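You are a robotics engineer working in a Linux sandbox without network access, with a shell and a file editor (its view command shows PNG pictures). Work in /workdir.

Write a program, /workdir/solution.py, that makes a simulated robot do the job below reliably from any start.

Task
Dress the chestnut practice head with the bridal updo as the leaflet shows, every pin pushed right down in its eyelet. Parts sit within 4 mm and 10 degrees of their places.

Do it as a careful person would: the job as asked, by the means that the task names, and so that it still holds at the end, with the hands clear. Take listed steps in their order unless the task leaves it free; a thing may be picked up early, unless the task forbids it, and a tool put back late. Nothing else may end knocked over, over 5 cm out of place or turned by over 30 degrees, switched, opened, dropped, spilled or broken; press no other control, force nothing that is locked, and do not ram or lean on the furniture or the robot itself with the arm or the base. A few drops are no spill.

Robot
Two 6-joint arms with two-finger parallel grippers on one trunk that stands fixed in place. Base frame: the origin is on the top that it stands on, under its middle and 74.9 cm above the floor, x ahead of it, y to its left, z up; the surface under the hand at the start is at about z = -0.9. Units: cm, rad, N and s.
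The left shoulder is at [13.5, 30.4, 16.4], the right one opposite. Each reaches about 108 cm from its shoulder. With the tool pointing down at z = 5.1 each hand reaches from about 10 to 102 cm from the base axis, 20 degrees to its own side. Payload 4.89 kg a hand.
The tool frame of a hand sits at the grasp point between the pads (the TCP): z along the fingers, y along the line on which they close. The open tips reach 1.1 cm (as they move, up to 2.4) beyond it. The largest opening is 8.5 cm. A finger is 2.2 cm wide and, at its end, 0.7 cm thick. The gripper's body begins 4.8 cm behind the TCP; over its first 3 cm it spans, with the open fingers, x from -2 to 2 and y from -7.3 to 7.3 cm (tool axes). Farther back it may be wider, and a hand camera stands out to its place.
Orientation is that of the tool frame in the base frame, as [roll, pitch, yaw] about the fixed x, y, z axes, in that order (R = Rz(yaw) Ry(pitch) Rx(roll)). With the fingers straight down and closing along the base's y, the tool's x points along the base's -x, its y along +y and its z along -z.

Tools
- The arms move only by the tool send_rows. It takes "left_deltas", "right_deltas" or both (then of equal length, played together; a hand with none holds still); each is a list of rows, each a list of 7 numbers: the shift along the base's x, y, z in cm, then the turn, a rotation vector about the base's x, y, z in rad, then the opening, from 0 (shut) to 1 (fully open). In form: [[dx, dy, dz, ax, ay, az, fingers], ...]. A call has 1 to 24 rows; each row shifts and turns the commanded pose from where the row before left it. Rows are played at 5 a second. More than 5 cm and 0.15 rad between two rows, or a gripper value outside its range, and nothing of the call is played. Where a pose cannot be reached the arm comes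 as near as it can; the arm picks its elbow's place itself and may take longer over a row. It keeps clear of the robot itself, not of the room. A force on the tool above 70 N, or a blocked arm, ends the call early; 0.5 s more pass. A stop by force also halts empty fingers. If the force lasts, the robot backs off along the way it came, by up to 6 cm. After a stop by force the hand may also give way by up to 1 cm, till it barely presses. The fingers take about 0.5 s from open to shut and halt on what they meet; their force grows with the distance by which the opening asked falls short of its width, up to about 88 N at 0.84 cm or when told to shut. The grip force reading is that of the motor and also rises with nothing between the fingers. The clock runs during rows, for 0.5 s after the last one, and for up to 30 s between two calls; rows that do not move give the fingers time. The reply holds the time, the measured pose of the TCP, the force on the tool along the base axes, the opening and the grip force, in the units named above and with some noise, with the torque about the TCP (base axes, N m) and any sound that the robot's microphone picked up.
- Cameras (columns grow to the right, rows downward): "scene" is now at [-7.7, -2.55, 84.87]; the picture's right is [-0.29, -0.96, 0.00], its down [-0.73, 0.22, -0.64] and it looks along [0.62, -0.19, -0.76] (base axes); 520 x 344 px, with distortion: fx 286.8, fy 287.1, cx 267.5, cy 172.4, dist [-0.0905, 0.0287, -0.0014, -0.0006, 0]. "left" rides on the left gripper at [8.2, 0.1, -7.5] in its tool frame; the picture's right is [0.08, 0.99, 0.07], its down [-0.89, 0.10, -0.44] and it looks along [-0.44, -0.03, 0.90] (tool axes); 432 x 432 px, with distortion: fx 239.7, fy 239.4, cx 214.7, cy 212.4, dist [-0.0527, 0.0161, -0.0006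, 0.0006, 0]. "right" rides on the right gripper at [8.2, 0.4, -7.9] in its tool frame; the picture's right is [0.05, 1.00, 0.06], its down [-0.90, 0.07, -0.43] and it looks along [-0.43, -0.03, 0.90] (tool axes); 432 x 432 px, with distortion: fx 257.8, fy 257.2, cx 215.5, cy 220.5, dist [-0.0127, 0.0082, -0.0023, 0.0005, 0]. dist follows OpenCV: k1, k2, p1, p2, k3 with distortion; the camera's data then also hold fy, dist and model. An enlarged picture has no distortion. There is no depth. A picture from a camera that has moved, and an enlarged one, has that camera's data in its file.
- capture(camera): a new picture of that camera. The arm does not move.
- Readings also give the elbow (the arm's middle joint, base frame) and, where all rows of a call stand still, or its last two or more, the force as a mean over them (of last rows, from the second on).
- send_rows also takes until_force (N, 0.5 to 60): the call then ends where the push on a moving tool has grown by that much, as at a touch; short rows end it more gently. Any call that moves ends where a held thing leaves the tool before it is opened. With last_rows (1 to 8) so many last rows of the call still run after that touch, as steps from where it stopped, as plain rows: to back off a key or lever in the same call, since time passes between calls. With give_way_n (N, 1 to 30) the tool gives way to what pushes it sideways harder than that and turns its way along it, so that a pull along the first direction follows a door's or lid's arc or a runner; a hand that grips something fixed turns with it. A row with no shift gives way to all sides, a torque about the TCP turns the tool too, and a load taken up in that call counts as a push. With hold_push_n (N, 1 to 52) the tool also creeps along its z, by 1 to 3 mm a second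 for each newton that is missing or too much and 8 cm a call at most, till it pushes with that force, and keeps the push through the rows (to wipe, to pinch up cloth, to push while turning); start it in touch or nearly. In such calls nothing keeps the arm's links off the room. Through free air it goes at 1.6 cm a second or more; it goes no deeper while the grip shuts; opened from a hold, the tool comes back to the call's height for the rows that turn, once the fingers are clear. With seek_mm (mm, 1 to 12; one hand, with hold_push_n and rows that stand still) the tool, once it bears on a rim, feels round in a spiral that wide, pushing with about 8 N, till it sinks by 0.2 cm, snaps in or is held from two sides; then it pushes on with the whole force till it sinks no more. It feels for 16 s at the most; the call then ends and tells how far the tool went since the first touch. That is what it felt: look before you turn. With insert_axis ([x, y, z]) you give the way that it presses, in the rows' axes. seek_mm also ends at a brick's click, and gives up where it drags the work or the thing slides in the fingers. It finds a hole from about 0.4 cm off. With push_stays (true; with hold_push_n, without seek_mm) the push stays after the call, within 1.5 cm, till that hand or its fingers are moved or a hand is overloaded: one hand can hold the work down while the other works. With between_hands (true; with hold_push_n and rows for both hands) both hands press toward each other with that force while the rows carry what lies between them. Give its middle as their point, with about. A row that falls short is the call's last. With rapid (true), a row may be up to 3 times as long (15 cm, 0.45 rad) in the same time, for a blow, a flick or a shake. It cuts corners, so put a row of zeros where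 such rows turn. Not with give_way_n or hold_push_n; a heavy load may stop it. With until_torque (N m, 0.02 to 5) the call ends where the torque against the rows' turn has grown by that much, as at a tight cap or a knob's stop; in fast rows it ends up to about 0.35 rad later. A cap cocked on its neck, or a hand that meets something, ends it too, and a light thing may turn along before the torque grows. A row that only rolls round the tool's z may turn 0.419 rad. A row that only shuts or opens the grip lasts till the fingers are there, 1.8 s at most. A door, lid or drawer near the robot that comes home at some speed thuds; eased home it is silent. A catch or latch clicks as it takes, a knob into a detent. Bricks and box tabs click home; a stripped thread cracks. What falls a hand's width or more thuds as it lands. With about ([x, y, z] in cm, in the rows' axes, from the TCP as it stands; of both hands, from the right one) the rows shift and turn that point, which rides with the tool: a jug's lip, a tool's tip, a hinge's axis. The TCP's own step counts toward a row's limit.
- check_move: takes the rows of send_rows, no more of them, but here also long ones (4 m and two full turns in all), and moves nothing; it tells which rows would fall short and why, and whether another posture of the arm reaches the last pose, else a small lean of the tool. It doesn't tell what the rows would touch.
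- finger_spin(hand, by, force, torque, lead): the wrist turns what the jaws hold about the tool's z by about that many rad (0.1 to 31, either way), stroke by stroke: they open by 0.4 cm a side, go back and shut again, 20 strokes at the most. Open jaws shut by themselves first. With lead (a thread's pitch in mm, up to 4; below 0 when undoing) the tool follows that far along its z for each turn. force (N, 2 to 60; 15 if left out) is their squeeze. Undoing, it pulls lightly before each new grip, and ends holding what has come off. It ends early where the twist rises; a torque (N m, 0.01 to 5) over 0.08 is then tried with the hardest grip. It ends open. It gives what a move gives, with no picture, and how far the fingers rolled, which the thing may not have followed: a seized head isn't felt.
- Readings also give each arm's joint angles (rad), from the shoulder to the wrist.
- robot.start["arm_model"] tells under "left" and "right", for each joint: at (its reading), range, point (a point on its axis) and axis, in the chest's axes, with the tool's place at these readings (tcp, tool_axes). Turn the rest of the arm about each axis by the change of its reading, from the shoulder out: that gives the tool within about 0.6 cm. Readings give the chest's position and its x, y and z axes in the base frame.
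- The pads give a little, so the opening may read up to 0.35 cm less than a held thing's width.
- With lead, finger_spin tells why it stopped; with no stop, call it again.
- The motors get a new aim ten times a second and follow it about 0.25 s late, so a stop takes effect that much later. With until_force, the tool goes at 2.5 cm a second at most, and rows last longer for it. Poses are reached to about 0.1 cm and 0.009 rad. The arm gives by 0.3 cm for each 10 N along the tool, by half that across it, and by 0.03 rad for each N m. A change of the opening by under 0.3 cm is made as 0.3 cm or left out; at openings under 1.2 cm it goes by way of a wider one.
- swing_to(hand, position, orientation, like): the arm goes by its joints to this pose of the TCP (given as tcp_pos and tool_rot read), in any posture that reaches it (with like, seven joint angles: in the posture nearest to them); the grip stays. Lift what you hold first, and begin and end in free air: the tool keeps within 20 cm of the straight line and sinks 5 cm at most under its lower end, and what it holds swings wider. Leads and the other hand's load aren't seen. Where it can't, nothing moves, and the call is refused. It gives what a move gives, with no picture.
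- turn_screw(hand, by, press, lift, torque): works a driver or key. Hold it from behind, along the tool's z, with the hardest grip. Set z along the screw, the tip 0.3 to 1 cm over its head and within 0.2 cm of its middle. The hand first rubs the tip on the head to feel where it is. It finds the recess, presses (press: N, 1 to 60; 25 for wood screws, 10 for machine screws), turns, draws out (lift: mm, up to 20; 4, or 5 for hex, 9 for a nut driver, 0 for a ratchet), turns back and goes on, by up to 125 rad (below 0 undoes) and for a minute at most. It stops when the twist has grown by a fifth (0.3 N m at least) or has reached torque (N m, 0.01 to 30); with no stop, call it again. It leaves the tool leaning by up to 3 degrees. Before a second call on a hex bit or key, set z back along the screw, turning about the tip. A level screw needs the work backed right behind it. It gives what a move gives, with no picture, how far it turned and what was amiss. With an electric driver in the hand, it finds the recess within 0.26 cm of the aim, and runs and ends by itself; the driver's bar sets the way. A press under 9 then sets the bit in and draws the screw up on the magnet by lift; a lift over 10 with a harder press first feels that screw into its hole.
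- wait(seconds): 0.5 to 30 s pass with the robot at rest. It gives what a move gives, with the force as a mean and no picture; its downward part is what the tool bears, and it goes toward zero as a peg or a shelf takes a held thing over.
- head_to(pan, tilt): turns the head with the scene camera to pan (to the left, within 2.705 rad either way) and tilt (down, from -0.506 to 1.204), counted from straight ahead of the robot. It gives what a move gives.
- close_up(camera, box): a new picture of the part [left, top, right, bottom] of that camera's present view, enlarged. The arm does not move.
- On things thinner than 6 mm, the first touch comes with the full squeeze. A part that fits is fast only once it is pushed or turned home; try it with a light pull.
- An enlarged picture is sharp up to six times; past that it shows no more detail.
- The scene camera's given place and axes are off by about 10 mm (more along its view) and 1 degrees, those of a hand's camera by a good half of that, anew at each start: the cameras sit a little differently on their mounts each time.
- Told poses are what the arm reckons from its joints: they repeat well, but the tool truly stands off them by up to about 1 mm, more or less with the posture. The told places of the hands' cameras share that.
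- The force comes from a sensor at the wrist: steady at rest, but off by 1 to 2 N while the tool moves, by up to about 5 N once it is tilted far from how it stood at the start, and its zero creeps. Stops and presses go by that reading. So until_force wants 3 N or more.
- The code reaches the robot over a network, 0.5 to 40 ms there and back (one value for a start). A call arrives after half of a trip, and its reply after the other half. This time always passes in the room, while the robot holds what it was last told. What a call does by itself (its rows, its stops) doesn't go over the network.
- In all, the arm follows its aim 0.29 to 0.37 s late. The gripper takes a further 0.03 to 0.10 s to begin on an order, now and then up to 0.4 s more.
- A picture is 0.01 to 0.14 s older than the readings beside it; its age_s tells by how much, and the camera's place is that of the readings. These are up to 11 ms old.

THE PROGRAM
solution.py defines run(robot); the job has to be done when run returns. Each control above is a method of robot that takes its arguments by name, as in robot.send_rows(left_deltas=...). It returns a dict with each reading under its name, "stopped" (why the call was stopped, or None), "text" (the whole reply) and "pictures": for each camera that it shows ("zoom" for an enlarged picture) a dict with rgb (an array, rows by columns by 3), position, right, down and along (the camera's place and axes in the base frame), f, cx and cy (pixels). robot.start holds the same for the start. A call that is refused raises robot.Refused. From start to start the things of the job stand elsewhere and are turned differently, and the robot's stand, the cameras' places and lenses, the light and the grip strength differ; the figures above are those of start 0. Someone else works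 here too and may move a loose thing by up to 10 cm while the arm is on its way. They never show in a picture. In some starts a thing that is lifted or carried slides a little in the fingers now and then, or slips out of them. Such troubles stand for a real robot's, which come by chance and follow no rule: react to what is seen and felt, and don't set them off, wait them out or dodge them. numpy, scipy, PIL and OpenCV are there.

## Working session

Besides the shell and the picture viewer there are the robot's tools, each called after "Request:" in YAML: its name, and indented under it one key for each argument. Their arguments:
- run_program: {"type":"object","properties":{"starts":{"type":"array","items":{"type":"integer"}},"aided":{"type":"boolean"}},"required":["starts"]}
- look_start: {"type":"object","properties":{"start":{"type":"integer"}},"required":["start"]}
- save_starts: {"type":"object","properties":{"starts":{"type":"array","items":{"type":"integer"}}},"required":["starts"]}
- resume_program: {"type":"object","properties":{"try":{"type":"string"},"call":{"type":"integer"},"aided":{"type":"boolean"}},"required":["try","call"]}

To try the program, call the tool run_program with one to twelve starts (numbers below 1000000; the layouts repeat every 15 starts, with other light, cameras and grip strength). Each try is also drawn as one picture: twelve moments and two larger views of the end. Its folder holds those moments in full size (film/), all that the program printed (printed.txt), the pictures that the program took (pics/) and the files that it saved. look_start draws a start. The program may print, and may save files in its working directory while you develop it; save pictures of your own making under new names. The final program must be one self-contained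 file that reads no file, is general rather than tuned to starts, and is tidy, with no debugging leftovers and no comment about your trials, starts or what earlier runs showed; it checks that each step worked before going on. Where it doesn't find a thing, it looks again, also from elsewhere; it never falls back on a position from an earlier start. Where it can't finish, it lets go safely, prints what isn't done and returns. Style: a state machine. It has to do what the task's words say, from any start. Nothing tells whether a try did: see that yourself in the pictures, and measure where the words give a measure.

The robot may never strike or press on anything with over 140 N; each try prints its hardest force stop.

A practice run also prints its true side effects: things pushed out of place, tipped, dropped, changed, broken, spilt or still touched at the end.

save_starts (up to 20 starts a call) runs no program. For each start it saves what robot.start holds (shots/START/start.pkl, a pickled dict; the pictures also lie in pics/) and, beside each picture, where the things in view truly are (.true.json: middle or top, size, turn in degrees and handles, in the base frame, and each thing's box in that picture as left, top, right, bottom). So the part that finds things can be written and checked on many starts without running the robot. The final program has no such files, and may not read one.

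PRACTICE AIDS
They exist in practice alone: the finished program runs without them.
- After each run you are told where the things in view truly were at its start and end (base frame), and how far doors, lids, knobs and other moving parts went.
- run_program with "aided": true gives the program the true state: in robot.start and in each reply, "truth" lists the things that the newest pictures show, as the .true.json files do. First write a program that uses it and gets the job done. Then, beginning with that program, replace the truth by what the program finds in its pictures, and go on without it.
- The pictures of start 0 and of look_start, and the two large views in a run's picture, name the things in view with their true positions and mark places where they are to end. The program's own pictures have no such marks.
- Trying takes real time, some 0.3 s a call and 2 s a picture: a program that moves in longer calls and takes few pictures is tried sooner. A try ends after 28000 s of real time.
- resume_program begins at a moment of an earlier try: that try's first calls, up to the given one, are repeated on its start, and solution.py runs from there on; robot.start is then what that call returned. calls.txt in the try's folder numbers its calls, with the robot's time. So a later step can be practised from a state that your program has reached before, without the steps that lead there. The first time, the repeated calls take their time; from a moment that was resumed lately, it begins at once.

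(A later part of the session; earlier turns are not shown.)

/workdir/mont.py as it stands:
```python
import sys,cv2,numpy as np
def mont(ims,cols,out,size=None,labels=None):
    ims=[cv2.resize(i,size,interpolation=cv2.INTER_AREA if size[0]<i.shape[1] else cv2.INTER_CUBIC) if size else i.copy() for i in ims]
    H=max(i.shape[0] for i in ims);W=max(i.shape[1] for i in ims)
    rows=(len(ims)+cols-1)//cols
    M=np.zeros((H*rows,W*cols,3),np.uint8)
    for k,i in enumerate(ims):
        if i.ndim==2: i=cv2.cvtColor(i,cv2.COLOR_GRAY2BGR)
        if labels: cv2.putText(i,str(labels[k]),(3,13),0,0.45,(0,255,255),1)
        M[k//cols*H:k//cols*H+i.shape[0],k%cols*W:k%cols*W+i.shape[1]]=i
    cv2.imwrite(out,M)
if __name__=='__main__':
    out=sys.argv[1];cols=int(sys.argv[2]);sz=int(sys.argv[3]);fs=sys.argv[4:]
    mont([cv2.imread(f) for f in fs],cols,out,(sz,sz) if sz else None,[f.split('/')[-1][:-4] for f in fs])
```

```bash
cd /workdir && cat src/h_job.py
```

```text
# ---------------------------------------------------------------- the job

class Job:
    """The state machine. Each state is a method that returns the next state."""
    MOST_SETBACKS = 30
    # For the left arm, from the head's foot: where the camera goes and what it looks at. The right arm mirrors them.
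    SURVEY = (((12, 16, 45), (2, 16, 0)), ((14, 44, 45), (-4, 32, 0)), ((-12, 58, 45), (-18, 36, 0)),
              ((-24, 38, 48), (-2, 26, 0)), ((-30, 8, 48), (-14, 10, 0)))

    def __init__(self, robot):
        self.robot, self.random = robot, np.random.default_rng(0)
        self.bench = Bench(np.array([80.0, 0, 0]), 0.0)
        self.arms = [Arm(robot, hand, self.obstacles) for hand in HANDS]
        self.arms[0].partner, self.arms[1].partner = self.arms[::-1]
        self.part = self.move = self.hold = self.seat = self.put = None
        self.hair, self.views = {}, []
        self.surveys = self.setbacks = self.misses = 0
        self.gauged = self.direct = False
        self.in_doubt = True

    def obstacles(self):
        return self.bench.obstacles()

    def run(self):
        state = self.find_head
        while state:
            state = self.step(state)
        if self.bench.wanted():
            print("Not done:", ", ".join(self.bench.wanted()))

    def step(self, state):
        try:
            return state()
        except (Setback, self.robot.Refused) as trouble:
            print(f"Setback in {state.__name__}: {trouble}.")
            self.setbacks += 1
            self.in_doubt |= isinstance(trouble, Mislaid)
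            return self.recover if self.setbacks < self.MOST_SETBACKS + 5 else None

    # -- states that find the work

    def find_head(self):
        for arm in self.arms:
            arm.park()
        for pan, tilt in ((0.0, 0.85), (0.3, 0.75), (-0.3, 0.75), (0.0, 0.6)):
            self.robot.head_to(pan=pan, tilt=tilt)
            found = find_head_roughly(Picture(self.robot.capture(camera="scene")["pictures"]["scene"], np.zeros(6)))
            if found:
                self.bench, self.hair = Bench(*found), {}
                return self.calibrate
        raise Setback("the head was not found")

    def calibrate(self):
        """Looks at the stub's eyelet from all sides: that gives its place and the errors of the cameras' mounts."""
        tops, hair = [], {}
        for arm in self.arms:
            fit = self.fit_mount(arm)
            tops.append(fit.point)
            self.bench.set_head(np.mean(tops, 0), (fit.point[2] + 0.9) / HEAD_HEIGHT)
            angles, radii = grid(np.arange(60) * np.pi / 30, np.arange(2, 5.5, 0.3))
            hair[arm] = colours([view for view, _ in fit.views], fit.point - 2.7 * UP + heading(angles) * radii[:, None])
        if norm(tops[0] - tops[1]) > 0.5:
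            raise Setback("the two cameras disagree about the stub")
        self.hair = hair
        return self.survey

    def fit_mount(self, arm):
        fit, sights = MountFit(self.bench.top), sights_round((0.7, 0.95, 1.25), 12)
        for _ in range(16):
            if len(fit.views) < 3:
                aims = ((0, -0.25),) if len(fit.views) < 2 else ((-0.5, -0.5), (0.5, -0.5), (0, 0.12), (-0.5, 0), (0.5, 0))
                distances = (22, 28) if len(fit.views) < 2 else (14, 19, 30)
                postures = np.vstack([arm.viewpoints(fit.point, sights, distance, aim)[0]
                                      for distance in distances for aim in aims])
            merits = fit.gain(*arm.camera_pose(*arm.linkage.pose(postures))) - 0.3 * arm.effort(postures)
            arm.travel(postures[np.argmax(merits + self.random.uniform(0, 0.3, len(merits)) - 9 * (arm.effort(postures) < 0.3))])
            postures = postures[arm.effort(postures) > 0.3]
            width = 12 if len(fit.views) < 2 else 6
            picture = arm.close_up(fit.point, width)
            eyelet = find_eyelet(picture, fit.point, width)
            if eyelet is not None:
                fit.add(picture, picture.project(eyelet))
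                arm.fix = fit.fix
            if np.sum(fit.misses < 0.12) >= 9:
                return fit
        raise Setback(f"the {arm.hand} camera does not find the stub's eyelet")

    def survey(self):
        """Looks over the whole table, each time from somewhat other places, and takes stock."""
        bench, pictures = self.bench, []
        for arm in self.arms[::-1]:
            mirror, own = np.array([1, np.sign(arm.linkage.base[1]), 1]), []
            arm.set_grip(MAX_OPENING)
            arm.partner.park()
            for eye, target in self.SURVEY:
                eye = eye + self.random.uniform(-1, 1, 3) * [12, 12, 4] * min(self.surveys, 1)
                arm.look_from(bench.at(mirror * eye), bench.at(mirror * target))
                own += arm.overview()
            arm.palette.learn(self.hair[arm], colours(own, bench.area(1.0, (-22, 14), (-45, 45))))
            pictures += own
        self.surveys += 1
        mask_above(pictures, [bench.head] + bench.worn, bench.floor + 5)
        if not self.gauged:
            self.gauge(pictures)
        bench.take_stock(pictures)
        if bench.wanted()[0] in bench.missing() or (bench.missing() and self.surveys < 3):
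            raise Mislaid(f"not every {bench.missing()[0]} was found")
        self.in_doubt = False
        return self.inspect

    def gauge(self, pictures):
        """Finds the size of the things from how far the ring lies below the stub, and the way that the head faces."""
        bench = self.bench
        places = bench.area(1.0)
        ring = find_hoop(bench.kit["ring"], pictures, places[norm(places - bench.at((0, 0, 0))) > 10])
        if ring is None:
            raise Mislaid("the ring was not found")
        views = self.look_at(ring, 2)
        ring = max((fit_hoop(kit(scale)["ring"], ring.centre, views) for scale in np.arange(0.88, 1.13, 0.015)),
                   key=lambda fit: fit.share(views, fit.shape.pieces[1:], 0.08))
        scale = (bench.top[2] - ring.centre[2] - ring.shape.top) / 20.9
        if abs(scale - ring.shape.scale) > 0.035:
            raise Mislaid("the ring's size does not agree with the head's")
        bench.set_head(bench.top, scale)
        screw = find_screws(pictures, bench.head, bench.scale)
        if screw is None:
            raise Mislaid("the screws of the head's foot were not found")
        bench.direction, self.gauged = wrap(screw - np.pi / 4, np.pi / 2), True

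    def look_at(self, thing, count):
        """Close pictures of a thing from different sides, by the nearer arm if that gets a plain view."""
        others = self.bench.things(thing)
        blockers = [obstacle for other in others for obstacle in other.obstacles()]
        pictures = []
        for _ in range(count):
            views = []
            for arm in sorted(self.arms, key=lambda arm: norm(arm.linkage.base - thing.centre) - 15 * (arm is self.arm)):
                if not views or views[0][1] > 0.3:
                    views.append((*arm.best_view(thing.landmarks(), blockers, (0.65, 0.9, 1.15, 1.4), (27, 38), pictures), arm))
            posture, _, arm = min(views, key=lambda view: view[1])
            if posture is None:
                raise Setback(f"there is no view of the {thing.name}")
            arm.travel(posture)
            pictures.append(arm.close_up(thing.centre, 2 * thing.shape.section.reach + 4))
        mask_above(pictures, [other for other in others if not isinstance(other.shape, Pin)], thing.centre[2] + 1)
        return pictures

    # -- states that fetch a part

    def inspect(self):
        """Chooses the next part, one that lies badly before one that stands, and finds its exact pose."""
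        bench = self.bench
        if not bench.wanted():
            return self.finish
        choices = [thing for thing in bench.loose if thing.name == bench.wanted()[0]]
        if not choices:
            return self.survey
        part = self.part = min(choices, key=lambda thing: 3 * thing.setbacks + thing.axis[2] - 2 * (thing is self.part))
        self.views = self.look_at(part, 2)
        if isinstance(part.shape, Hoop):
            seen = bench.on_table(fit_hoop(part.shape, part.centre, self.views))
        else:
            seen = fit_pin(part.shape, part.centre, self.views, bench.floor)
        if seen.share(self.views, part.shape.bulk, 0.4) < 0.5:
            raise Mislaid(f"the {part.name} is not where it was")
        part.centre, part.axes = seen.centre, seen.axes
        return self.plan

    def plan(self):
        """Plans to bring the part straight to a seat, or else to a better place on the table."""
        bench, part = self.bench, self.part
        obstacles, seats = bench.obstacles(part), Poses.into(*bench.seats(), 3.0)
        holds = holds_for(part.shape)

        def aside(arm):
            return resting_poses(arm, part, bench)

        direct = plan_move(self.arms, part, holds, Poses.of(part, 36), lambda arm: seats, obstacles)
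        self.move = direct or plan_move(self.arms, part, holds, Poses.of(part, 36), aside, obstacles)
        if not self.move and abs(part.axis[2]) < 0.6:
            self.move = plan_move(self.arms, part, end_holds(part, bench.floor), Poses.of(part, 1), aside, obstacles)
        if not self.move:
            raise Setback(f"there is no way to take the {part.name}")
        self.arm, self.put, self.direct = self.move.arm, self.move.put, self.move is direct
        return self.pick

    def pick(self):
        arm, take, part = self.arm, self.move.take, self.part
        arm.set_grip(take.opening)
        arm.go_to(take.place + take.empty_way, take.axes)
        if part.share([arm.close_up(part.centre, 2 * part.shape.section.reach + 2)], part.shape.bulk, 0.5) < 0.35:
            raise Mislaid(f"the {part.name} is not where it was")
        arm.slide(take.place + 0.2 * take.empty_way, take.axes) and arm.slide(take.place, take.axes, 0.25)
        if norm(arm.place - take.place) > 0.45:
            raise Mislaid(f"the fingers met something at the {part.name}")
        arm.set_grip(take.hold.width - 0.8)
        if not arm.grips():
            raise Mislaid(f"the fingers missed the {part.name}")
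        self.hold, arm.load, self.misses = take.hold.as_seen(part, arm), take.hold.load(part.shape), 0
        self.bench.loose.remove(part)
        if not arm.slide(arm.place + take.loaded_way, until_force=15) or not arm.grips():
            arm.set_grip(take.opening)
            raise Mislaid(f"the {part.name} did not come along")
        return self.carry

    def carry(self):
        arm, put = self.arm, self.put
        arm.go_to(put.place + put.loaded_way, put.axes)
        if not arm.grips():
            raise Mislaid(f"the {self.part.name} slipped out")
        return self.align if self.direct else self.lay_down

    def lay_down(self):
        arm, put, part = self.arm, self.put, self.part
        arm.slide(put.place + UP, put.axes) and arm.slide(put.place, put.axes, 0.25, 3)
        laid = self.hold.carried(part.shape, arm)
        part.centre, part.axes = laid.centre, laid.axes
        self.let_go()
        self.bench.loose.append(part)
        return self.inspect

    def let_go(self):
        arm = self.arm
        arm.set_grip(self.hold.width + self.hold.plays[-1])
        self.hold, arm.load = None, arm.load[:0]
        arm.slide(arm.place + self.put.empty_way, until_force=10)

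    # -- states that fit a part

    def align(self):
        """Holds the part just over its seat, sees how it truly sits in the fingers, and sets it right."""
        arm, bench, put = self.arm, self.bench, self.put
        seats, depth = bench.seats()
        self.seat = min(seats, key=lambda seat: norm(seat.centre - put.centre))
        arm.slide(self.at_rim() + UP, put.axes)
        held = self.see_held()
        self.hold = self.hold.as_seen(held, arm)
        self.put = best_stance(arm, self.hold, held.shape, Poses.into([self.seat], depth, 1.0, upright(held.axes), 10),
                               bench.obstacles())
        if self.put is None:
            raise Setback(f"the {held.name} sits badly in the fingers")
        if norm(turn_between(arm.axes, self.put.axes)) < 0.25:
            return self.lower
        arm.slide(arm.place + 2 * UP)
        arm.go_to(self.at_rim() + 3 * UP, self.put.axes)
        return self.try_again()

    def at_rim(self):
        """Where the tool is when the held part is about to enter its seat."""
        return self.put.place + self.seat.centre - self.put.centre + self.bench.seats()[1] * UP

    def try_again(self):
        self.misses += 1
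        if self.misses > 4:
            raise Setback(f"the {self.part.name} does not go in")
        return self.align

    def see_held(self):
        """The held part as its own hand's camera and the other one show it."""
        arm, watcher, shape = self.arm, self.arm.partner, self.part.shape
        expected = self.hold.carried(shape, arm)
        blockers = self.bench.obstacles()[1:] + arm.fingers()
        if isinstance(shape, Hoop):
            points, width, elevations = expected.landmarks(), 2 * shape.radius + 3, (0.6, 0.8, 1.0)
        else:
            eyelet = self.seat.centre + shape.collar * UP
            points = np.vstack([eyelet + 0.3 * UP, expected.centre + np.c_[[shape.bottom, shape.bottom + 1.2]] * expected.axis])
            width, elevations = 8, (0.3, 0.45, 0.6, 0.8)
        pictures = [arm.close_up(points.mean(0), width)]
        plain = pictures[:int(in_sight(pictures[0].place, points, blockers + expected.bulk(), 0.9).min() > 0)]
        while len(plain) < 2:
            posture, _ = watcher.best_view(points, blockers + arm.body(0) + expected.bulk(), elevations, (24, 32), plain)
            if posture is None:
                raise Setback(f"there is no view of the held {shape.name}")
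            watcher.travel(posture)
            pictures.append(watcher.close_up(points.mean(0), width))
            plain = plain + pictures[-1:]
        self.views = pictures
        if isinstance(shape, Hoop):
            held, telling = refit(expected, shape.pieces[1:], pictures, 0.3, 0.05), shape.pieces[1:]
        else:
            for picture in pictures:
                register(picture, eyelet, shape.scale)
            held, telling = fit_held_pin(expected, pictures, arm.axes[:, 1]), shape.pieces[:1]
        if held.share(plain, telling) < 0.25:
            raise Setback(f"the {shape.name} does not show clearly in the fingers")
        return held

    def lower(self):
        """Lowers the part into its seat, gently where it first may meet the rim, and lets it go."""
        arm, put, rim = self.arm, self.put, self.at_rim()
        arm.slide(rim + 0.7 * UP, put.axes)
        arm.slide(rim + 0.3 * UP, put.axes)
        arm.slide(rim - 0.6 * UP, put.axes, 0.12, 3) and arm.slide(put.place, put.axes, 0.25, 3)
        if arm.place[2] > rim[2] - 0.75:
            arm.slide(rim + UP, until_force=15)
            return self.try_again()
        self.let_go()
        return self.check_hoop if isinstance(self.part.shape, Hoop) else self.press

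    def check_hoop(self):
        """Finds the bun or ring on the head; its eyelets are the seats of the pins."""
        self.bench.worn.append(self.seat)
        self.views = self.look_at(self.seat, 2)
        hoop = refit(self.bench.worn.pop(), self.seat.shape.pieces[1:], self.views, 0.3, 0.05)
        if hoop.share(self.views, hoop.shape.pieces[1:]) < 0.3:
            raise Mislaid(f"the {hoop.name} is not on the head")
        self.bench.worn.append(hoop)
        return self.inspect

    def press(self):
        """Pushes the pin right down with the shut fingertips; where they stop tells whether it is home."""
        arm, seat, bench = self.arm, self.seat, self.bench
        stances = [best_stance(arm, hold, seat.shape, Poses.of(seat, 24, 2.5), bench.obstacles())
                   for hold in pressing_holds(seat.shape)]
        stance = min(filter(None, stances), key=lambda s: s.hold.cost + s.cost + norm(turn_between(arm.axes, s.axes)))
        bench.worn.append(seat)
        arm.set_grip(0)
        arm.go_to(stance.place + stance.loaded_way, stance.axes)
        for force in (6, 25, 6):
            arm.slide(stance.place - (0.3 + 0.05 * force) * UP, stance.axes, 0.2, force)
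            self.proud = arm.place[2] - stance.place[2]
            arm.back_off()
            if self.proud < 0.15 and force < 10:
                break
        if abs(self.proud) > 0.35:
            bench.worn.pop()
            raise Mislaid(f"the {seat.name} is not in its eyelet")
        return self.inspect

    # -- states that end things

    def recover(self):
        """Gets the hand into free air and chooses where to take the job up again."""
        arm = self.arm
        arm.settle()
        if self.part:
            self.part.setbacks += 1
        if self.hold and not arm.grips():
            self.hold, arm.load, self.in_doubt = None, arm.load[:0], True
        arm.back_off()
        if self.hold:
            return self.set_aside
        if self.setbacks >= self.MOST_SETBACKS:
            return self.finish
        if not self.hair:
            return self.find_head
        return self.survey if self.in_doubt else self.inspect

    def set_aside(self):
        """Plans to lay the held part on the table, or else to put it back."""
        rest = resting_poses(self.arm, self.hold.carried(self.part.shape, self.arm), self.bench)
        self.put = best_stance(self.arm, self.hold, self.part.shape, rest, self.bench.obstacles()) or self.move.take
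        self.direct = False
        return self.carry

    def finish(self):
        for arm in (self.arm, self.arm.partner):
            arm.park()


def run(robot):
    Job(robot).run()
```

```bash
cd /workdir && cat src/dbg.py src/dbg2.py rp.py ts.py ed.py t4.py pv.py show.py; cat src/x.py
```

```text
import pickle, time, os
class Spy:
    """debug wrapper: logs every call and reply"""
    def __init__(s, robot):
        s._r = robot; s.start = robot.start; s.Refused = robot.Refused; s.log = []; s.tag = ''; s.truth = robot.start.get('truth'); s.n=0; s.last=robot.start
        s._add('start', {}, robot.start)
    def _add(s, name, kw, rep):
        rec = dict(rep)
        rec['pictures'] = {c: dict(p, rgb=cv2.imencode('.jpg', np.ascontiguousarray(p['rgb'][:, :, ::-1]), [cv2.IMWRITE_JPEG_QUALITY, 97, cv2.IMWRITE_JPEG_SAMPLING_FACTOR, cv2.IMWRITE_JPEG_SAMPLING_FACTOR_444])[1].tobytes()) for c, p in rep.get('pictures', {}).items()}
        with open('log%02d.pkl' % (s.n//100), 'ab') as f: pickle.dump((s.n, s.tag, name, kw, rec, time.time()), f)
        s.n+=1
    def __getattr__(s, name):
        fn = getattr(s._r, name)
        def call(**kw):
            rep = fn(**kw)
            s._add(name, kw, rep); s.last = rep
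            if rep.get('truth'): s.truth = rep['truth']
            return rep
        return call

import sys, types, io, copyreg, traceback
cv2.setNumThreads(1)
_m = types.ModuleType('sol'); _m.__dict__.update(globals()); sys.modules['sol'] = _m
for _c in list(globals().values()):
    if isinstance(_c, type) and _c.__module__ == Job.__module__ and _c.__name__ in _m.__dict__ and _c.__module__ != 'x':
        try: _c.__module__ = 'sol' if _c is not Job else _c.__module__
        except TypeError: pass
Job.__module__ = 'sol'
_si = Section.__init__
def _sinit(s, c): s._c = c; _si(s, c)
Section.__init__ = _sinit; Section.__getstate__ = lambda s: {'c': s._c}; Section.__setstate__ = lambda s, d: _sinit(s, d['c'])
def _pget(s):
    d = dict(s.__dict__, maps={}); d['rgb'] = cv2.imencode('.jpg', s.rgb, [cv2.IMWRITE_JPEG_QUALITY, 97, cv2.IMWRITE_JPEG_SAMPLING_FACTOR, cv2.IMWRITE_JPEG_SAMPLING_FACTOR_444])[1]; d['masked'] = cv2.imencode('.png', s.masked)[1]; return d
def _pset(s, d): s.__dict__.update(d, rgb=cv2.imdecode(d['rgb'], 1), masked=cv2.imdecode(d['masked'], 0))
Picture.__getstate__ = _pget; Picture.__setstate__ = _pset
class _P(pickle.Pickler):
    def persistent_id(s, o): return 'robot' if isinstance(o, Spy) else None
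def load_state(fn, robot):
    u = pickle.Unpickler(open(fn, 'rb')); u.persistent_load = lambda k: robot; return u.load()
Job.MOST_SETBACKS = 8
RESUME = None; STOP_AT = None
def hook(job, name): pass
def run(robot):
    np.set_printoptions(precision=2, suppress=True, linewidth=200)
    spy = Spy(robot); k = 0; sys.stdout = open('trace.txt', 'a')
    if RESUME: job, name, _ = load_state(RESUME, spy); state = getattr(job, name)
    else: job = Job(spy); state = job.find_head
    while state:
        name = state.__name__; spy.tag = '%d %s' % (k, name)
        job.hair = {a: h[::max(1, len(h) // 800)] for a, h in job.hair.items()}
        with open('states%02d.pkl' % (k // 40), 'ab') as f:
            b = io.BytesIO(); _P(b).dump((job, name, spy.n)); pickle.dump((k, name, spy.n, b.getvalue()), f)
        t0 = time.process_time(); n0 = spy.n
        state = hook(job, name) or job.step(state)
        p = job.part; s = ''
        if name == 'survey': s = f'scale {job.bench.scale:.3f} top {job.bench.top} dir {np.degrees(job.bench.direction):.1f} fittings {len(job.bench.fittings)}'
        if name in ('inspect', 'lay_down') and p: s = f'{p.name} {p.centre} {p.axis}'
        if name == 'plan' and job.move: s = f'{job.arm.hand} direct={job.direct} cost {job.move.cost:.1f} slant {np.degrees(angle_between(job.move.take.hold.axes[:,2],-UP)):.0f}'
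        if name == 'pick': s = f'w {job.arm.opening} of {job.move.take.hold.width:.2f} gf {job.arm.squeeze}'
        if name == 'align' and job.hold and job.put and state == job.lower:
            h = job.hold.carried(p.shape, job.arm); s = f'off {h.centre-job.seat.centre} axis {h.axis} short {(job.put.centre-job.seat.centre)[2]:.2f} shares {np.array([h.share([v], h.shape.pieces[:1] if isinstance(h.shape,Pin) else h.shape.pieces[1:]) for v in job.views])}'
        if name == 'press': s = f'proud {job.proud:.2f}'
        if name == 'check_hoop' and job.bench.worn: h = job.bench.worn[-1]; s = f'off {h.centre-job.seat.centre} turn {np.degrees(turn_between(job.seat.axes,h.axes))}'
        print(f'[{k}] {name} n={n0} t={spy.last.get("time_s")} cpu={time.process_time()-t0:.1f} {s}', flush=True); k += 1
        if STOP_AT and len(job.bench.worn) >= STOP_AT and name != 'finish': state = job.finish
def states(run):
    out = {}
    import glob
    for fn in sorted(glob.glob(run + '/states*.pkl')):
        with open(fn, 'rb') as f:
            while True:
                try: k, name, n, b = pickle.load(f)
                except EOFError: break
                out[k] = (name, n, b)
    return out
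def load_state(spec, robot):
    u = pickle.Unpickler(io.BytesIO(spec if isinstance(spec, bytes) else states(spec[0])[spec[1]][2])); u.persistent_load = lambda k: robot; return u.load()
def resume(run, k, robot):
    np.set_printoptions(precision=2, suppress=True, linewidth=200)
    job, name, _ = load_state(('/workdir/runs/' + run.replace('_', '_start'), k), Spy(robot))
    if 'left_tcp_pos' in robot.start:
        for a in job.arms: a._read(robot.start)
    return job
def true_thing(job, name):
    t = [t for t in job.robot.truth or [] if name in t['name']]
    return [(np.round(x['middle'], 2), x.get('turn_deg', x.get('turn'))) for x in t]
"""offline replay of a logged try"""
import sys,os,glob,pickle,numpy as np,cv2
from logs import load
from mont import mont
ns={'__name__':'solx'}
for f in sorted(glob.glob('/workdir/src/[a-h]_*.py'))+['/workdir/src/dbg.py','/workdir/src/dbg2.py']: exec(compile(open(f).read(),f,'exec'),ns)
globals().update({k:v for k,v in ns.items() if not k.startswith('__') and k!='run'})
np.set_printoptions(precision=2,suppress=True,linewidth=200)
_L={}
def log(run):
    if run not in _L: _L[run]=load(path(run),False)
    return _L[run]
def path(run): return run if '/' in run else '/workdir/runs/'+run.replace('_','_start')
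class Fake:
    class Refused(Exception): pass
    def __init__(s,run,n): s.L=log(run); s.n=n; s.start=s.L[0]['rep']
    def __getattr__(s,name):
        def call(**kw):
            # skip or repeat moves so that pictures stay in step
            if name=='close_up':
                while s.L[s.n]['name']!=name: s.n+=1
            elif s.L[s.n]['name']=='close_up':
                k=s.n
                while s.L[k]['name']=='close_up': k-=1
                return s.L[k]['rep']
            l=s.L[s.n]; s.n+=1; r=dict(l['rep'])
            r['pictures']={c:dict(p,rgb=cv2.imdecode(np.frombuffer(p['rgb'],np.uint8),1)[:,:,::-1].copy()) for c,p in r['pictures'].items()}
            return r
        return call
def job(run,k):
    name,n,b=states(path(run))[k]
    j,name,_=load_state(b,Fake(run,n)); j.next=getattr(j,name); return j
def draw(p,things,size=432,gamma=0.8):
    im=cv2.resize((255*(p.rgb[:,:,::-1]/255)**gamma).astype(np.uint8),(size,size),interpolation=cv2.INTER_CUBIC); k=size/p.size[0]
    for t,col in zip(things,[(0,255,0),(255,0,255),(255,255,0),(0,0,255)]*20):
        for t in (t if isinstance(t,list) else [t]):
            if p.depth(t.centre)<3: continue
            for piece in t.shape.pieces:
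                for x in piece.outline(t.centre[None],t.axes[None],p)[0][0]:
                    if np.all(np.abs(x)<5000): cv2.circle(im,tuple(int(v) for v in (x+.5)*k),1,col,-1)
    return im
def overlay(pictures,things,cols=4,size=380,labels=None):
    mont([draw(p,things,size) for p in pictures],min(cols,len(pictures)),'/workdir/tmp/a.png',(size,size),labels or ['']*len(pictures))
def rerun(run,k,spy=None):
    """replays state k; returns the job and the results of the spied function"""
    j=job(run,k); R=[]
    if spy:
        f=ns[spy]
        def g(*a,**kw): r=f(*a,**kw); R.append((r,a)); return r
        ns[spy]=g
    try: j.result=j.next().__name__
    except Setback as e: j.result=str(e)
    finally:
        if spy: ns[spy]=f
    return j,R
import sys,glob,re
for d in sorted(glob.glob(f'/workdir/runs/{sys.argv[1]}_start*'),key=lambda d:int(d.split('start')[1])):
    if len(sys.argv)>2 and d.split('start')[1] not in sys.argv[2:]: continue
    L=open(d+'/trace.txt').read().split('\n'); out=[]; prouds=[]; part=''; lows=0; lays=0; cpu=0
    for i,l in enumerate(L):
        m=re.match(r'\[(\d+)\] (\w+) n=(\d+) t=(\S+) cpu=(\S+) ?(.*)',l)
        if m:
            k,name,n,t,c,rest=m.groups(); cpu=max(cpu,float(c))
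            if name=='inspect': part=re.sub(' +',' ',rest); lows=0
            if name=='press' and rest: prouds.append(float(rest.split()[1]))
            if name in('check_hoop','review'): out.append(f'  [{k}] '+re.sub(' +',' ',rest))
            if name=='lay_down': lays+=1
            if name=='lower':
                lows+=1
                if lows>1: out.append(f'  [{k}] n={n} lower again {part.split()[0]}')
            if L[i-1].startswith('Setback'): out.append(f'  [{k}] n={n} '+L[i-1][11:].replace('the commanded pose is now the measured one','')[:110]+' | '+part)
        elif l.startswith('Not done'): out.append('  '+l)
    print(d.split('/')[-1],f'presses {len(prouds)} proud {min(prouds,default=0)}..{max(prouds,default=0)} laydowns {lays} maxcpu {cpu}'); print('\n'.join(out))
def sub(fn,*pairs):
    s=open('/workdir/src/'+fn).read()
    for a,b in zip(pairs[::2],pairs[1::2]):
        assert s.count(a)==1,(fn,s.count(a),a)
        s=s.replace(a,b)
    open('/workdir/src/'+fn,'w').write(s)
def cut(fn,start,end,new):
    """replace from start up to (not including) end"""
    s=open('/workdir/src/'+fn).read()
    assert s.count(start)==1,(fn,s.count(start),start)
    i=s.index(start); j=s.index(end,i+1) if end else len(s)
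    open('/workdir/src/'+fn,'w').write(s[:i]+new+s[j:])
from data import *
import sys
from multiprocessing import Pool
np.set_printoptions(precision=1,suppress=True,linewidth=250); cv2.setNumThreads(1)
def stock(b,d,n):
    f=f'tmp/stock{n}.pkl'
    if not os.path.exists(f):
        b.take_stock(d.survey); pickle.dump([(t.name,t.centre,t.axes,getattr(t.shape,'size',getattr(t.shape,'width',None))) for t in b.fittings+b.loose],open(f,'wb'))
    T=[Thing(Block(s) if nm=='holder' else Easel(s) if nm=='leaflet' else b.kit[nm],c,a) for nm,c,a,s in pickle.load(open(f,'rb'))]
    b.unseen=[]; b.fittings=[t for t in T if t.name in('holder','leaflet')]; b.loose=T[len(b.fittings):]
def one(n):
    d=D(n); sc=pickle.load(open('tmp/big.pkl','rb'))[n][0]
    b=Bench(d.top*[1,1,0],d.yaw); b.set_head(d.top,d.scale); mask_above(d.survey,[b.head],4)
    t0=time.time(); stock(b,d,n); o=f'{n} stock {time.time()-t0:.1f}s missing {b.missing()}'
    class R: start=d.L[0]['rep']
    arms=[Arm(R,h,b.obstacles) for h in HANDS]
    T=0
    while b.wanted():
        nm=b.wanted()[0]; t=min([t for t in b.loose if t.name==nm],key=lambda t:t.axis[2]); t0=time.time()
        seats,depth=b.seats(); H=wall_holds(t.shape) if nm in('bun','ring') else head_holds(t.shape)
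        desc=lambda m:f'{m.arm.hand[0]} {m.cost:.1f} sl{np.degrees(np.arccos(-m.take.hold.axes[2,2])):.0f}'
        o0=o; o+=f' | {nm[:2]}{np.degrees(angle_between(t.axis,UP)):.0f} '
        m=plan_move(arms,t,H,Poses.of(t,36),lambda a:Poses.into(seats,depth),b.obstacles(t))
        if not m:
            m=plan_move(arms,t,H,Poses.of(t,36),lambda a:resting_poses(a,t,b),b.obstacles(t))
            if not m and abs(t.axis[2])<.6: o+='ENDS '; m=plan_move(arms,t,end_holds(t,b.floor),Poses.of(t,1),lambda a:resting_poses(a,t,b),b.obstacles(t))
            if m:
                o+='LAY '+desc(m)+' > '; t.centre,t.axes=m.put.centre,m.put.axes@m.put.hold.axes.T
                t.axes=frame_along(unit(t.axis*[1,1,0])); t.centre=np.r_[t.centre[:2],b.floor+t.shape.radius]
                m=plan_move(arms,t,H,Poses.of(t,36),lambda a:Poses.into(seats,depth),b.obstacles(t))
        if m:
            s=min(seats,key=lambda s:norm(s.centre-m.put.centre)); o+=desc(m)+f' up{(m.put.centre-s.centre)[2]:.1f}'
        else: s=seats[0]; o+=f'FAIL {t.centre} {t.axis}'
        if m and m.cost<5 and 'LAY' not in o[len(o0):]: o=o0
        b.loose.remove(t); b.worn.append(s); T+=time.time()-t0
    return o+f' T={T:.0f}'
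if __name__=='__main__':
  for o in Pool(2).imap(one,[int(a) for a in sys.argv[1:]] or STARTS): print(o)
import sys
from logs import *; from mont import mont
L=load(sys.argv[1]); a=int(sys.argv[2]); b=int(sys.argv[3]); cols=int(sys.argv[4]) if len(sys.argv)>4 else 4; sz=int(sys.argv[5]) if len(sys.argv)>5 else 432
P=[l for l in L if l['pic'] is not None and a<=l['n']<b and l['n']>0 and (len(sys.argv)<7 or sys.argv[6] in l['tag'])]
mont([(255*(l['pic']['rgb'][:,:,::-1]/255)**0.8).astype(np.uint8) for l in P],cols,'/workdir/tmp/a.png',(sz,sz),[f"{l['n']} {l['tag']}" for l in P])
import sys
from logs import *
L=load(sys.argv[1],False)
a=int(sys.argv[2]); b=int(sys.argv[3]) if len(sys.argv)>3 else None
std=('tcp_pos','tool_rot','wrist_force','torque:','gripper_width','grip_force','joint angles','elbow:','chest ','head pan','time_s','joints allow','mean force','taken','times; it has')
for l in L[a:b]:
    r=l['rep'];kw=dict(l['kw'])
    h=[k[:-7] for k in kw if k.endswith('_deltas')]
    s=f"{l['n']} {l['tag']} {l['name'][:5]}"
    if h:
        h=h[0];rows=np.array(kw.pop(h+'_deltas'))
        s+=f" {h[0]} t={r['time_s']} n={len(rows)} d={rows[:,:3].sum(0).round(2)} g={rows[-1,6]*8.5:.2f} {kw or ''} -> {r[h+'_tcp_pos']} F={r[h+'_wrist_force']} w={r[h+'_gripper_width']} gf={r[h+'_grip_force']}"
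        if len(sys.argv)>4: s+=f" q={r[h+'_joint angles']} rot={r[h+'_tool_rot']}"
    ex=[t for t in r['text'].split('\n') if not any(k in t for k in std)]
    print(s,' | '.join(ex))
def run(robot):
    job = resume('027_22', 148, robot); arm = job.arm; w = arm.partner
    c, r = arm.linkage.balls(arm.posture); target = c[7] - 4 * UP
    job.robot.head_to(pan=-0.5, tilt=0.9); job.robot.close_up(camera='scene', box=[130, 40, 400, 300])
    P = []
    for eye in ((38, 20, 30), (20, 10, 28)):
        eye = np.array(eye, float)
        ps, idx = w.viewpoints(target, unit(target - eye)[None], norm(target - eye))
        if len(ps): w.travel(ps[np.argmin(w.effort(ps))]); P.append(w.close_up(target, 45))
    pickle.dump(P, open('P.pkl', 'wb'))
```

```bash
cd /workdir && python ts.py 027; cat data.py; ls runs | tail -20; cat runs/027_start15/printed.txt | head -50; ls runs/027_start15
```

```text
027_start15 presses 14 proud -0.15..0.03 laydowns 6 maxcpu 15.5
  [9] off [-0.03 -0.07 0.18] turn [-0.66 1.2 3.96]
  [17] off [-0.07 -0. 0.13] turn [-0.2 0.42 -0.42]
  [32] n=261 lower again pearl
  [34] n=271 lower again pearl
  [59] n=386 align: the blossom sits badly in the fingers. | blossom [68.11 18.07 0.1 ] [0.44 0.85 0.31]
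  [87] n=504 pick: the fingers missed the blossom. | blossom [62.04 3.48 1.3 ] [0.56 0.34 0.76]
  [135] n=758 pick: the curl did not come along. | curl [ 79.32 -49. 0.24] [-0.62 0.79 -0.03]
027_start17 presses 14 proud -0.11..0.13 laydowns 8 maxcpu 16.8
  [10] off [-0.15 0.1 0.03] turn [-0.46 0.39 0.55]
  [17] off [-0.04 -0.02 0.08] turn [-0.66 0.37 1.12]
  [135] n=742 align: the rose does not show clearly in the fingers. | rose [ 75.96 -29.81 0.68] [ 0.42 -0.87 0.28]
  [144] n=771 align: the rose does not show clearly in the fingers. | rose [ 68.91 -19.79 0.67] [-0.05 -0.96 0.28]
  [149] n=784 inspect: the rose is not where it was. | rose [ 69.13 -20.31 4.81] [-0. -0. 1.]
  [156] n=851 align: the rose does not show clearly in the fingers. | rose [ 68.95 -15.87 0.82] [-0.01 0.95 0.3 ]
  [161] n=867 inspect: the rose is not where it was. | rose [ 67.1 -38.49 4.77] [0.01 0. 1. ]
  [168] n=934 align: the rose does not show clearly in the fingers. | rose [ 66.16 -42.53 0.72] [-0.2 -0.94 0.28]
  [173] n=947 inspect: the rose is not where it was. | rose [ 69.2 -20.36 4.75] [ 0.01 -0.01 1. ]
027_start18 presses 13 proud -0.14..-0.03 laydowns 2 maxcpu 14.5
  [10] off [-0.16 0.06 0.13] turn [-1.08 -0.44 -0.14]
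  [17] off [-0.01 -0.06 0.12] turn [-0.15 -0.45 0.38]
  [34] n=285 lower again pearl
  [60] n=409 carry: the left arm was stopped: stopped in row 9 (left hand): the held thing left the tool; . | blossom [80.83 17.11 3.89] [ 0.05 -0.09 1. ]
  [115] n=703 carry: the right arm was stopped: stopped in row 1 (right hand): the held thing left the tool; . | curl [ 90.27 -18.59 0.97] [ 0.84 0.54 -0.01]
  [129] n=802 align: the rose does not show clearly in the fingers. | rose [ 71.95 -18.98 1.2 ] [ 0.47 -0.84 0.27]
  [132] n=809 carry: the right arm was stopped: stopped in row 12 (right hand): the held thing left the tool; . | rose [ 71.95 -18.98 1.2 ] [ 0.47 -0.84 0.27]
  [139] n=871 align: the rose does not show clearly in the fingers. | rose [61.23 -9.1 1.13] [-0.15 -0.95 0.29]
  [144] n=887 inspect: the rose is not where it was. | rose [58.1 16.22 4.8 ] [-0. 0. 1.]
  [151] n=952 align: the rose does not show clearly in the fingers. | rose [61.12 18.32 1.2 ] [0.78 0.56 0.27]
  [156] n=964 inspect: the rose is not where it was. | rose [58.13 16.21 4.84] [-0. -0.01 1. ]
027_start22 presses 14 proud -0.23..0.01 laydowns 9 maxcpu 15.2
  [10] off [-0.18 0.03 0.19] turn [-0.22 0.26 -0.51]
  [17] off [-0.31 -0.18 0.09] turn [ 0.32 1.12 -0.61]
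  [39] n=289 lower again pearl
  [41] n=299 lower again pearl
  [78] n=480 lower again blossom
  [123] n=673 pick: the curl did not come along. | curl [ 72.99 -20.72 1.05] [-0.5 0.86 -0. ]
  [147] n=826 pick: the fingers met something at the rose. | rose [85.61 -3.11 1.36] [0.96 0.01 0.28]
  [159] n=912 align: the rose does not show clearly in the fingers. | rose [61.32 -6.97 1.3 ] [ 0.47 -0.84 0.27]
  [164] n=924 inspect: the rose is not where it was. | rose [60.37 1.52 4.74] [0. 0. 1.]
  [171] n=991 align: the rose does not show clearly in the fingers. | rose [58.05 5.42 1.4 ] [-0.49 0.82 0.3 ]
  [176] n=1006 inspect: the rose is not where it was. | rose [60.85 -1.4 4.84] [-0. 0.01 1. ]
  [183] n=1072 align: the rose does not show clearly in the fingers. | rose [57.68 1.81 1.34] [-0.68 0.68 0.28]
  [195] n=1127 lower again rose
027_start26 presses 8 proud -0.18..-0.09 laydowns 1 maxcpu 15.8
  [10] off [-0.1 0.04 0.12] turn [-1.24 0.23 -0.21]
  [17] off [ 0.18 -0.01 0.12] turn [ 0.07 0.22 -1.11]
  [76] n=466 pick: the curl did not come along. | curl [ 89.81 -31.96 0.68] [-0. 0.01 -1. ]
  [81] n=528 pick: the fingers missed the curl. | curl [ 89.76 -31.97 0.7 ] [ 0. -0.01 -1. ]
  [91] n=609 pick: the curl did not come along. | curl [57.79 8.58 1.12] [ 0.49 -0.87 0.03]
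  [96] n=670 pick: the curl is not where it was. | curl [ 89.73 -32.01 0.72] [ 0.01 -0.01 -1. ]
  [101] n=724 pick: the curl is not where it was. | curl [ 89.73 -31.99 0.71] [ 0. -0.01 -1. ]
  [106] n=779 pick: the curl is not where it was. | curl [ 89.71 -32.03 0.75] [ 0. -0.01 -1. ]
  [111] n=833 pick: the curl is not where it was. | curl [ 89.73 -32.02 0.73] [ 0.01 -0. -1. ]
  [116] n=887 pick: the curl is not where it was. | curl [ 89.74 -32.01 0.72] [ 0.01 -0.01 -1. ]
027_start27 presses 10 proud -0.35..0.14 laydowns 3 maxcpu 16.1
  [10] off [-0.16 -0.06 0.25] turn [-0.02 -1.27 -0.3 ]
  [17] off [0.07 0.01 0.06] turn [-0.15 0.74 -1.72]
  [103] n=601 lower again curl
  [105] n=614 lower again curl
  [106] n=620 press: the curl is not in its eyelet. | curl [ 64.3 -23.49 1.24] [-0.5 0.86 0. ]
  [108] n=626 survey: not every curl was found. | curl [ 64.3 -23.49 1.24] [-0.5 0.86 0. ]
  [110] n=671 survey: not every curl was found. | curl [ 64.3 -23.49 1.24] [-0.5 0.86 0. ]
  [112] n=716 survey: not every curl was found. | curl [ 64.3 -23.49 1.24] [-0.5 0.86 0. ]
  [114] n=761 survey: not every curl was found. | curl [ 64.3 -23.49 1.24] [-0.5 0.86 0. ]
  [116] n=806 survey: not every curl was found. | curl [ 64.3 -23.49 1.24] [-0.5 0.86 0. ]
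  [118] n=851 survey: not every curl was found. | curl [ 64.3 -23.49 1.24] [-0.5 0.86 0. ]
  [120] n=896 survey: not every curl was found. | curl [ 64.3 -23.49 1.24] [-0.5 0.86 0. ]
from logs import *
from mont import mont
import time
globals().update(src())
STARTS=(15,17,18,19,21,22,23,24,25,26,27,28)
NAMES={'hair bun':'bun','plait ring':'ring','pin curl':'curl','pearl pin':'pearl','blossom pin':'blossom','rose pin':'rose'}
class D:
    def __init__(s,n):
        run=f'/workdir/runs/022_start{n}'; s.L=L=load(run)
        s.things=pickle.load(open(run+'/things.pkl','rb'))
        c={h:pickle.load(open(f'{run}/{h}.pkl','rb')) for h in HANDS}
        s.top=(c['left'][0]+c['right'][0])/2; s.yaw=c['left'][2]
        ring=[t for t in s.things if 'ring' in t['name']][0]; s.scale=ring['size'][0]/14.5
        s.floor=s.top[2]-23.05*s.scale
        s.pal={h:Palette() for h in HANDS}; s.P={}; s.cal=c
        for l in L:
            if l['n'] and l['pic'] is not None and l['tag']!='scene':
                h=l['kw']['camera']; s.P.setdefault(l['tag'],[]).append(Picture(l['pic'],c[h][1],s.pal[h]))
        for h in HANDS:
            col=lambda ps,pts: np.vstack([sample(q.rgb.astype(np.float32),q.project(pts))[q.shows(pts)] for q in ps])
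            a,rr=grid(np.arange(60)*np.pi/30,np.arange(2,5.5,0.3))
            hair=col(s.P['calib '+h],s.top-2.7*UP+heading(a)*rr[:,None])
            x,y=grid(np.arange(-22,14.),np.arange(-45,45.))
            table=col(s.P['survey '+h],(s.top*[1,1,0]+np.stack([x,y,0*x],1)@turn(UP,s.yaw).T))
            s.pal[h].learn(hair,table)
        s.kit=kit(s.scale); s.survey=s.P['survey left']+s.P['survey right']
def draw(p,things,im=None,k=1):
    im=cv2.resize(p.rgb[:,:,::-1],None,fx=k,fy=k) if im is None else im
    for t in things:
        if p.depth(t.centre)<3: continue
        for pc in t.shape.pieces:
            px,nn,_=pc.outline(t.centre[None],t.axes[None],p)
            for q in px[0]: cv2.circle(im,tuple(np.clip((q+.5)*k-.5,-9999,9999).round().astype(int).tolist()),1,(255,255,0),-1)
    return im
def classes(p):
    C={'card':(60,0,60),'wood':(0,120,0),'hair':(0,0,160),'stem':(255,255,0),'rose':(0,0,255),'blossom':(255,0,0),'gleam':(200,200,200)}
    return np.clip(np.nan_to_num(sum(p.material(m)[...,:1]*np.array(c) for m,c in C.items())),0,255).astype(np.uint8)
def big(d,n):
    sc,L=pickle.load(open('/workdir/tmp/big.pkl','rb'))[n]; K=kit(sc); T=[]
    for nm,c,a,s in L:
        t=Thing(Block(s) if nm=='holder' else Easel(s) if nm=='leaflet' else K[nm],c,a)
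        if nm=='holder' and any(o.name=='holder' and norm(o.centre-c)<6 for o in T): continue
        T.append(t)
    for t,z in ((T[0],4),(T[3],2)):
        s=t.surface()
        for ps in d.P.values():
            for p in ps: p.mask(s[s[:,2]>z])
    return sc,K,T
def crop(p,things,c,w,size=200):
    k=size/(w*p.pixels_per_cm(c)); im=draw(p,things,k=k); q=(p.project(c)+.5)*k-.5
    return cv2.getRectSubPix(im,(size,size),tuple(q.tolist()))
022_start24
022_start25
022_start26
022_start27
022_start28
023_start17
023_start18
024_start15
024_start17
024_start18
025_start17
026_start17
027_start15
027_start17
027_start18
027_start22
027_start26
027_start27
028_start22
029_start22
calls.txt
film
film.png
log00.pkl
log01.pkl
log02.pkl
log03.pkl
log04.pkl
log05.pkl
log06.pkl
log07.pkl
log08.pkl
log09.pkl
pics
printed.txt
solution.py
states00.pkl
states01.pkl
states02.pkl
states03.pkl
states04.pkl
trace.txt
```

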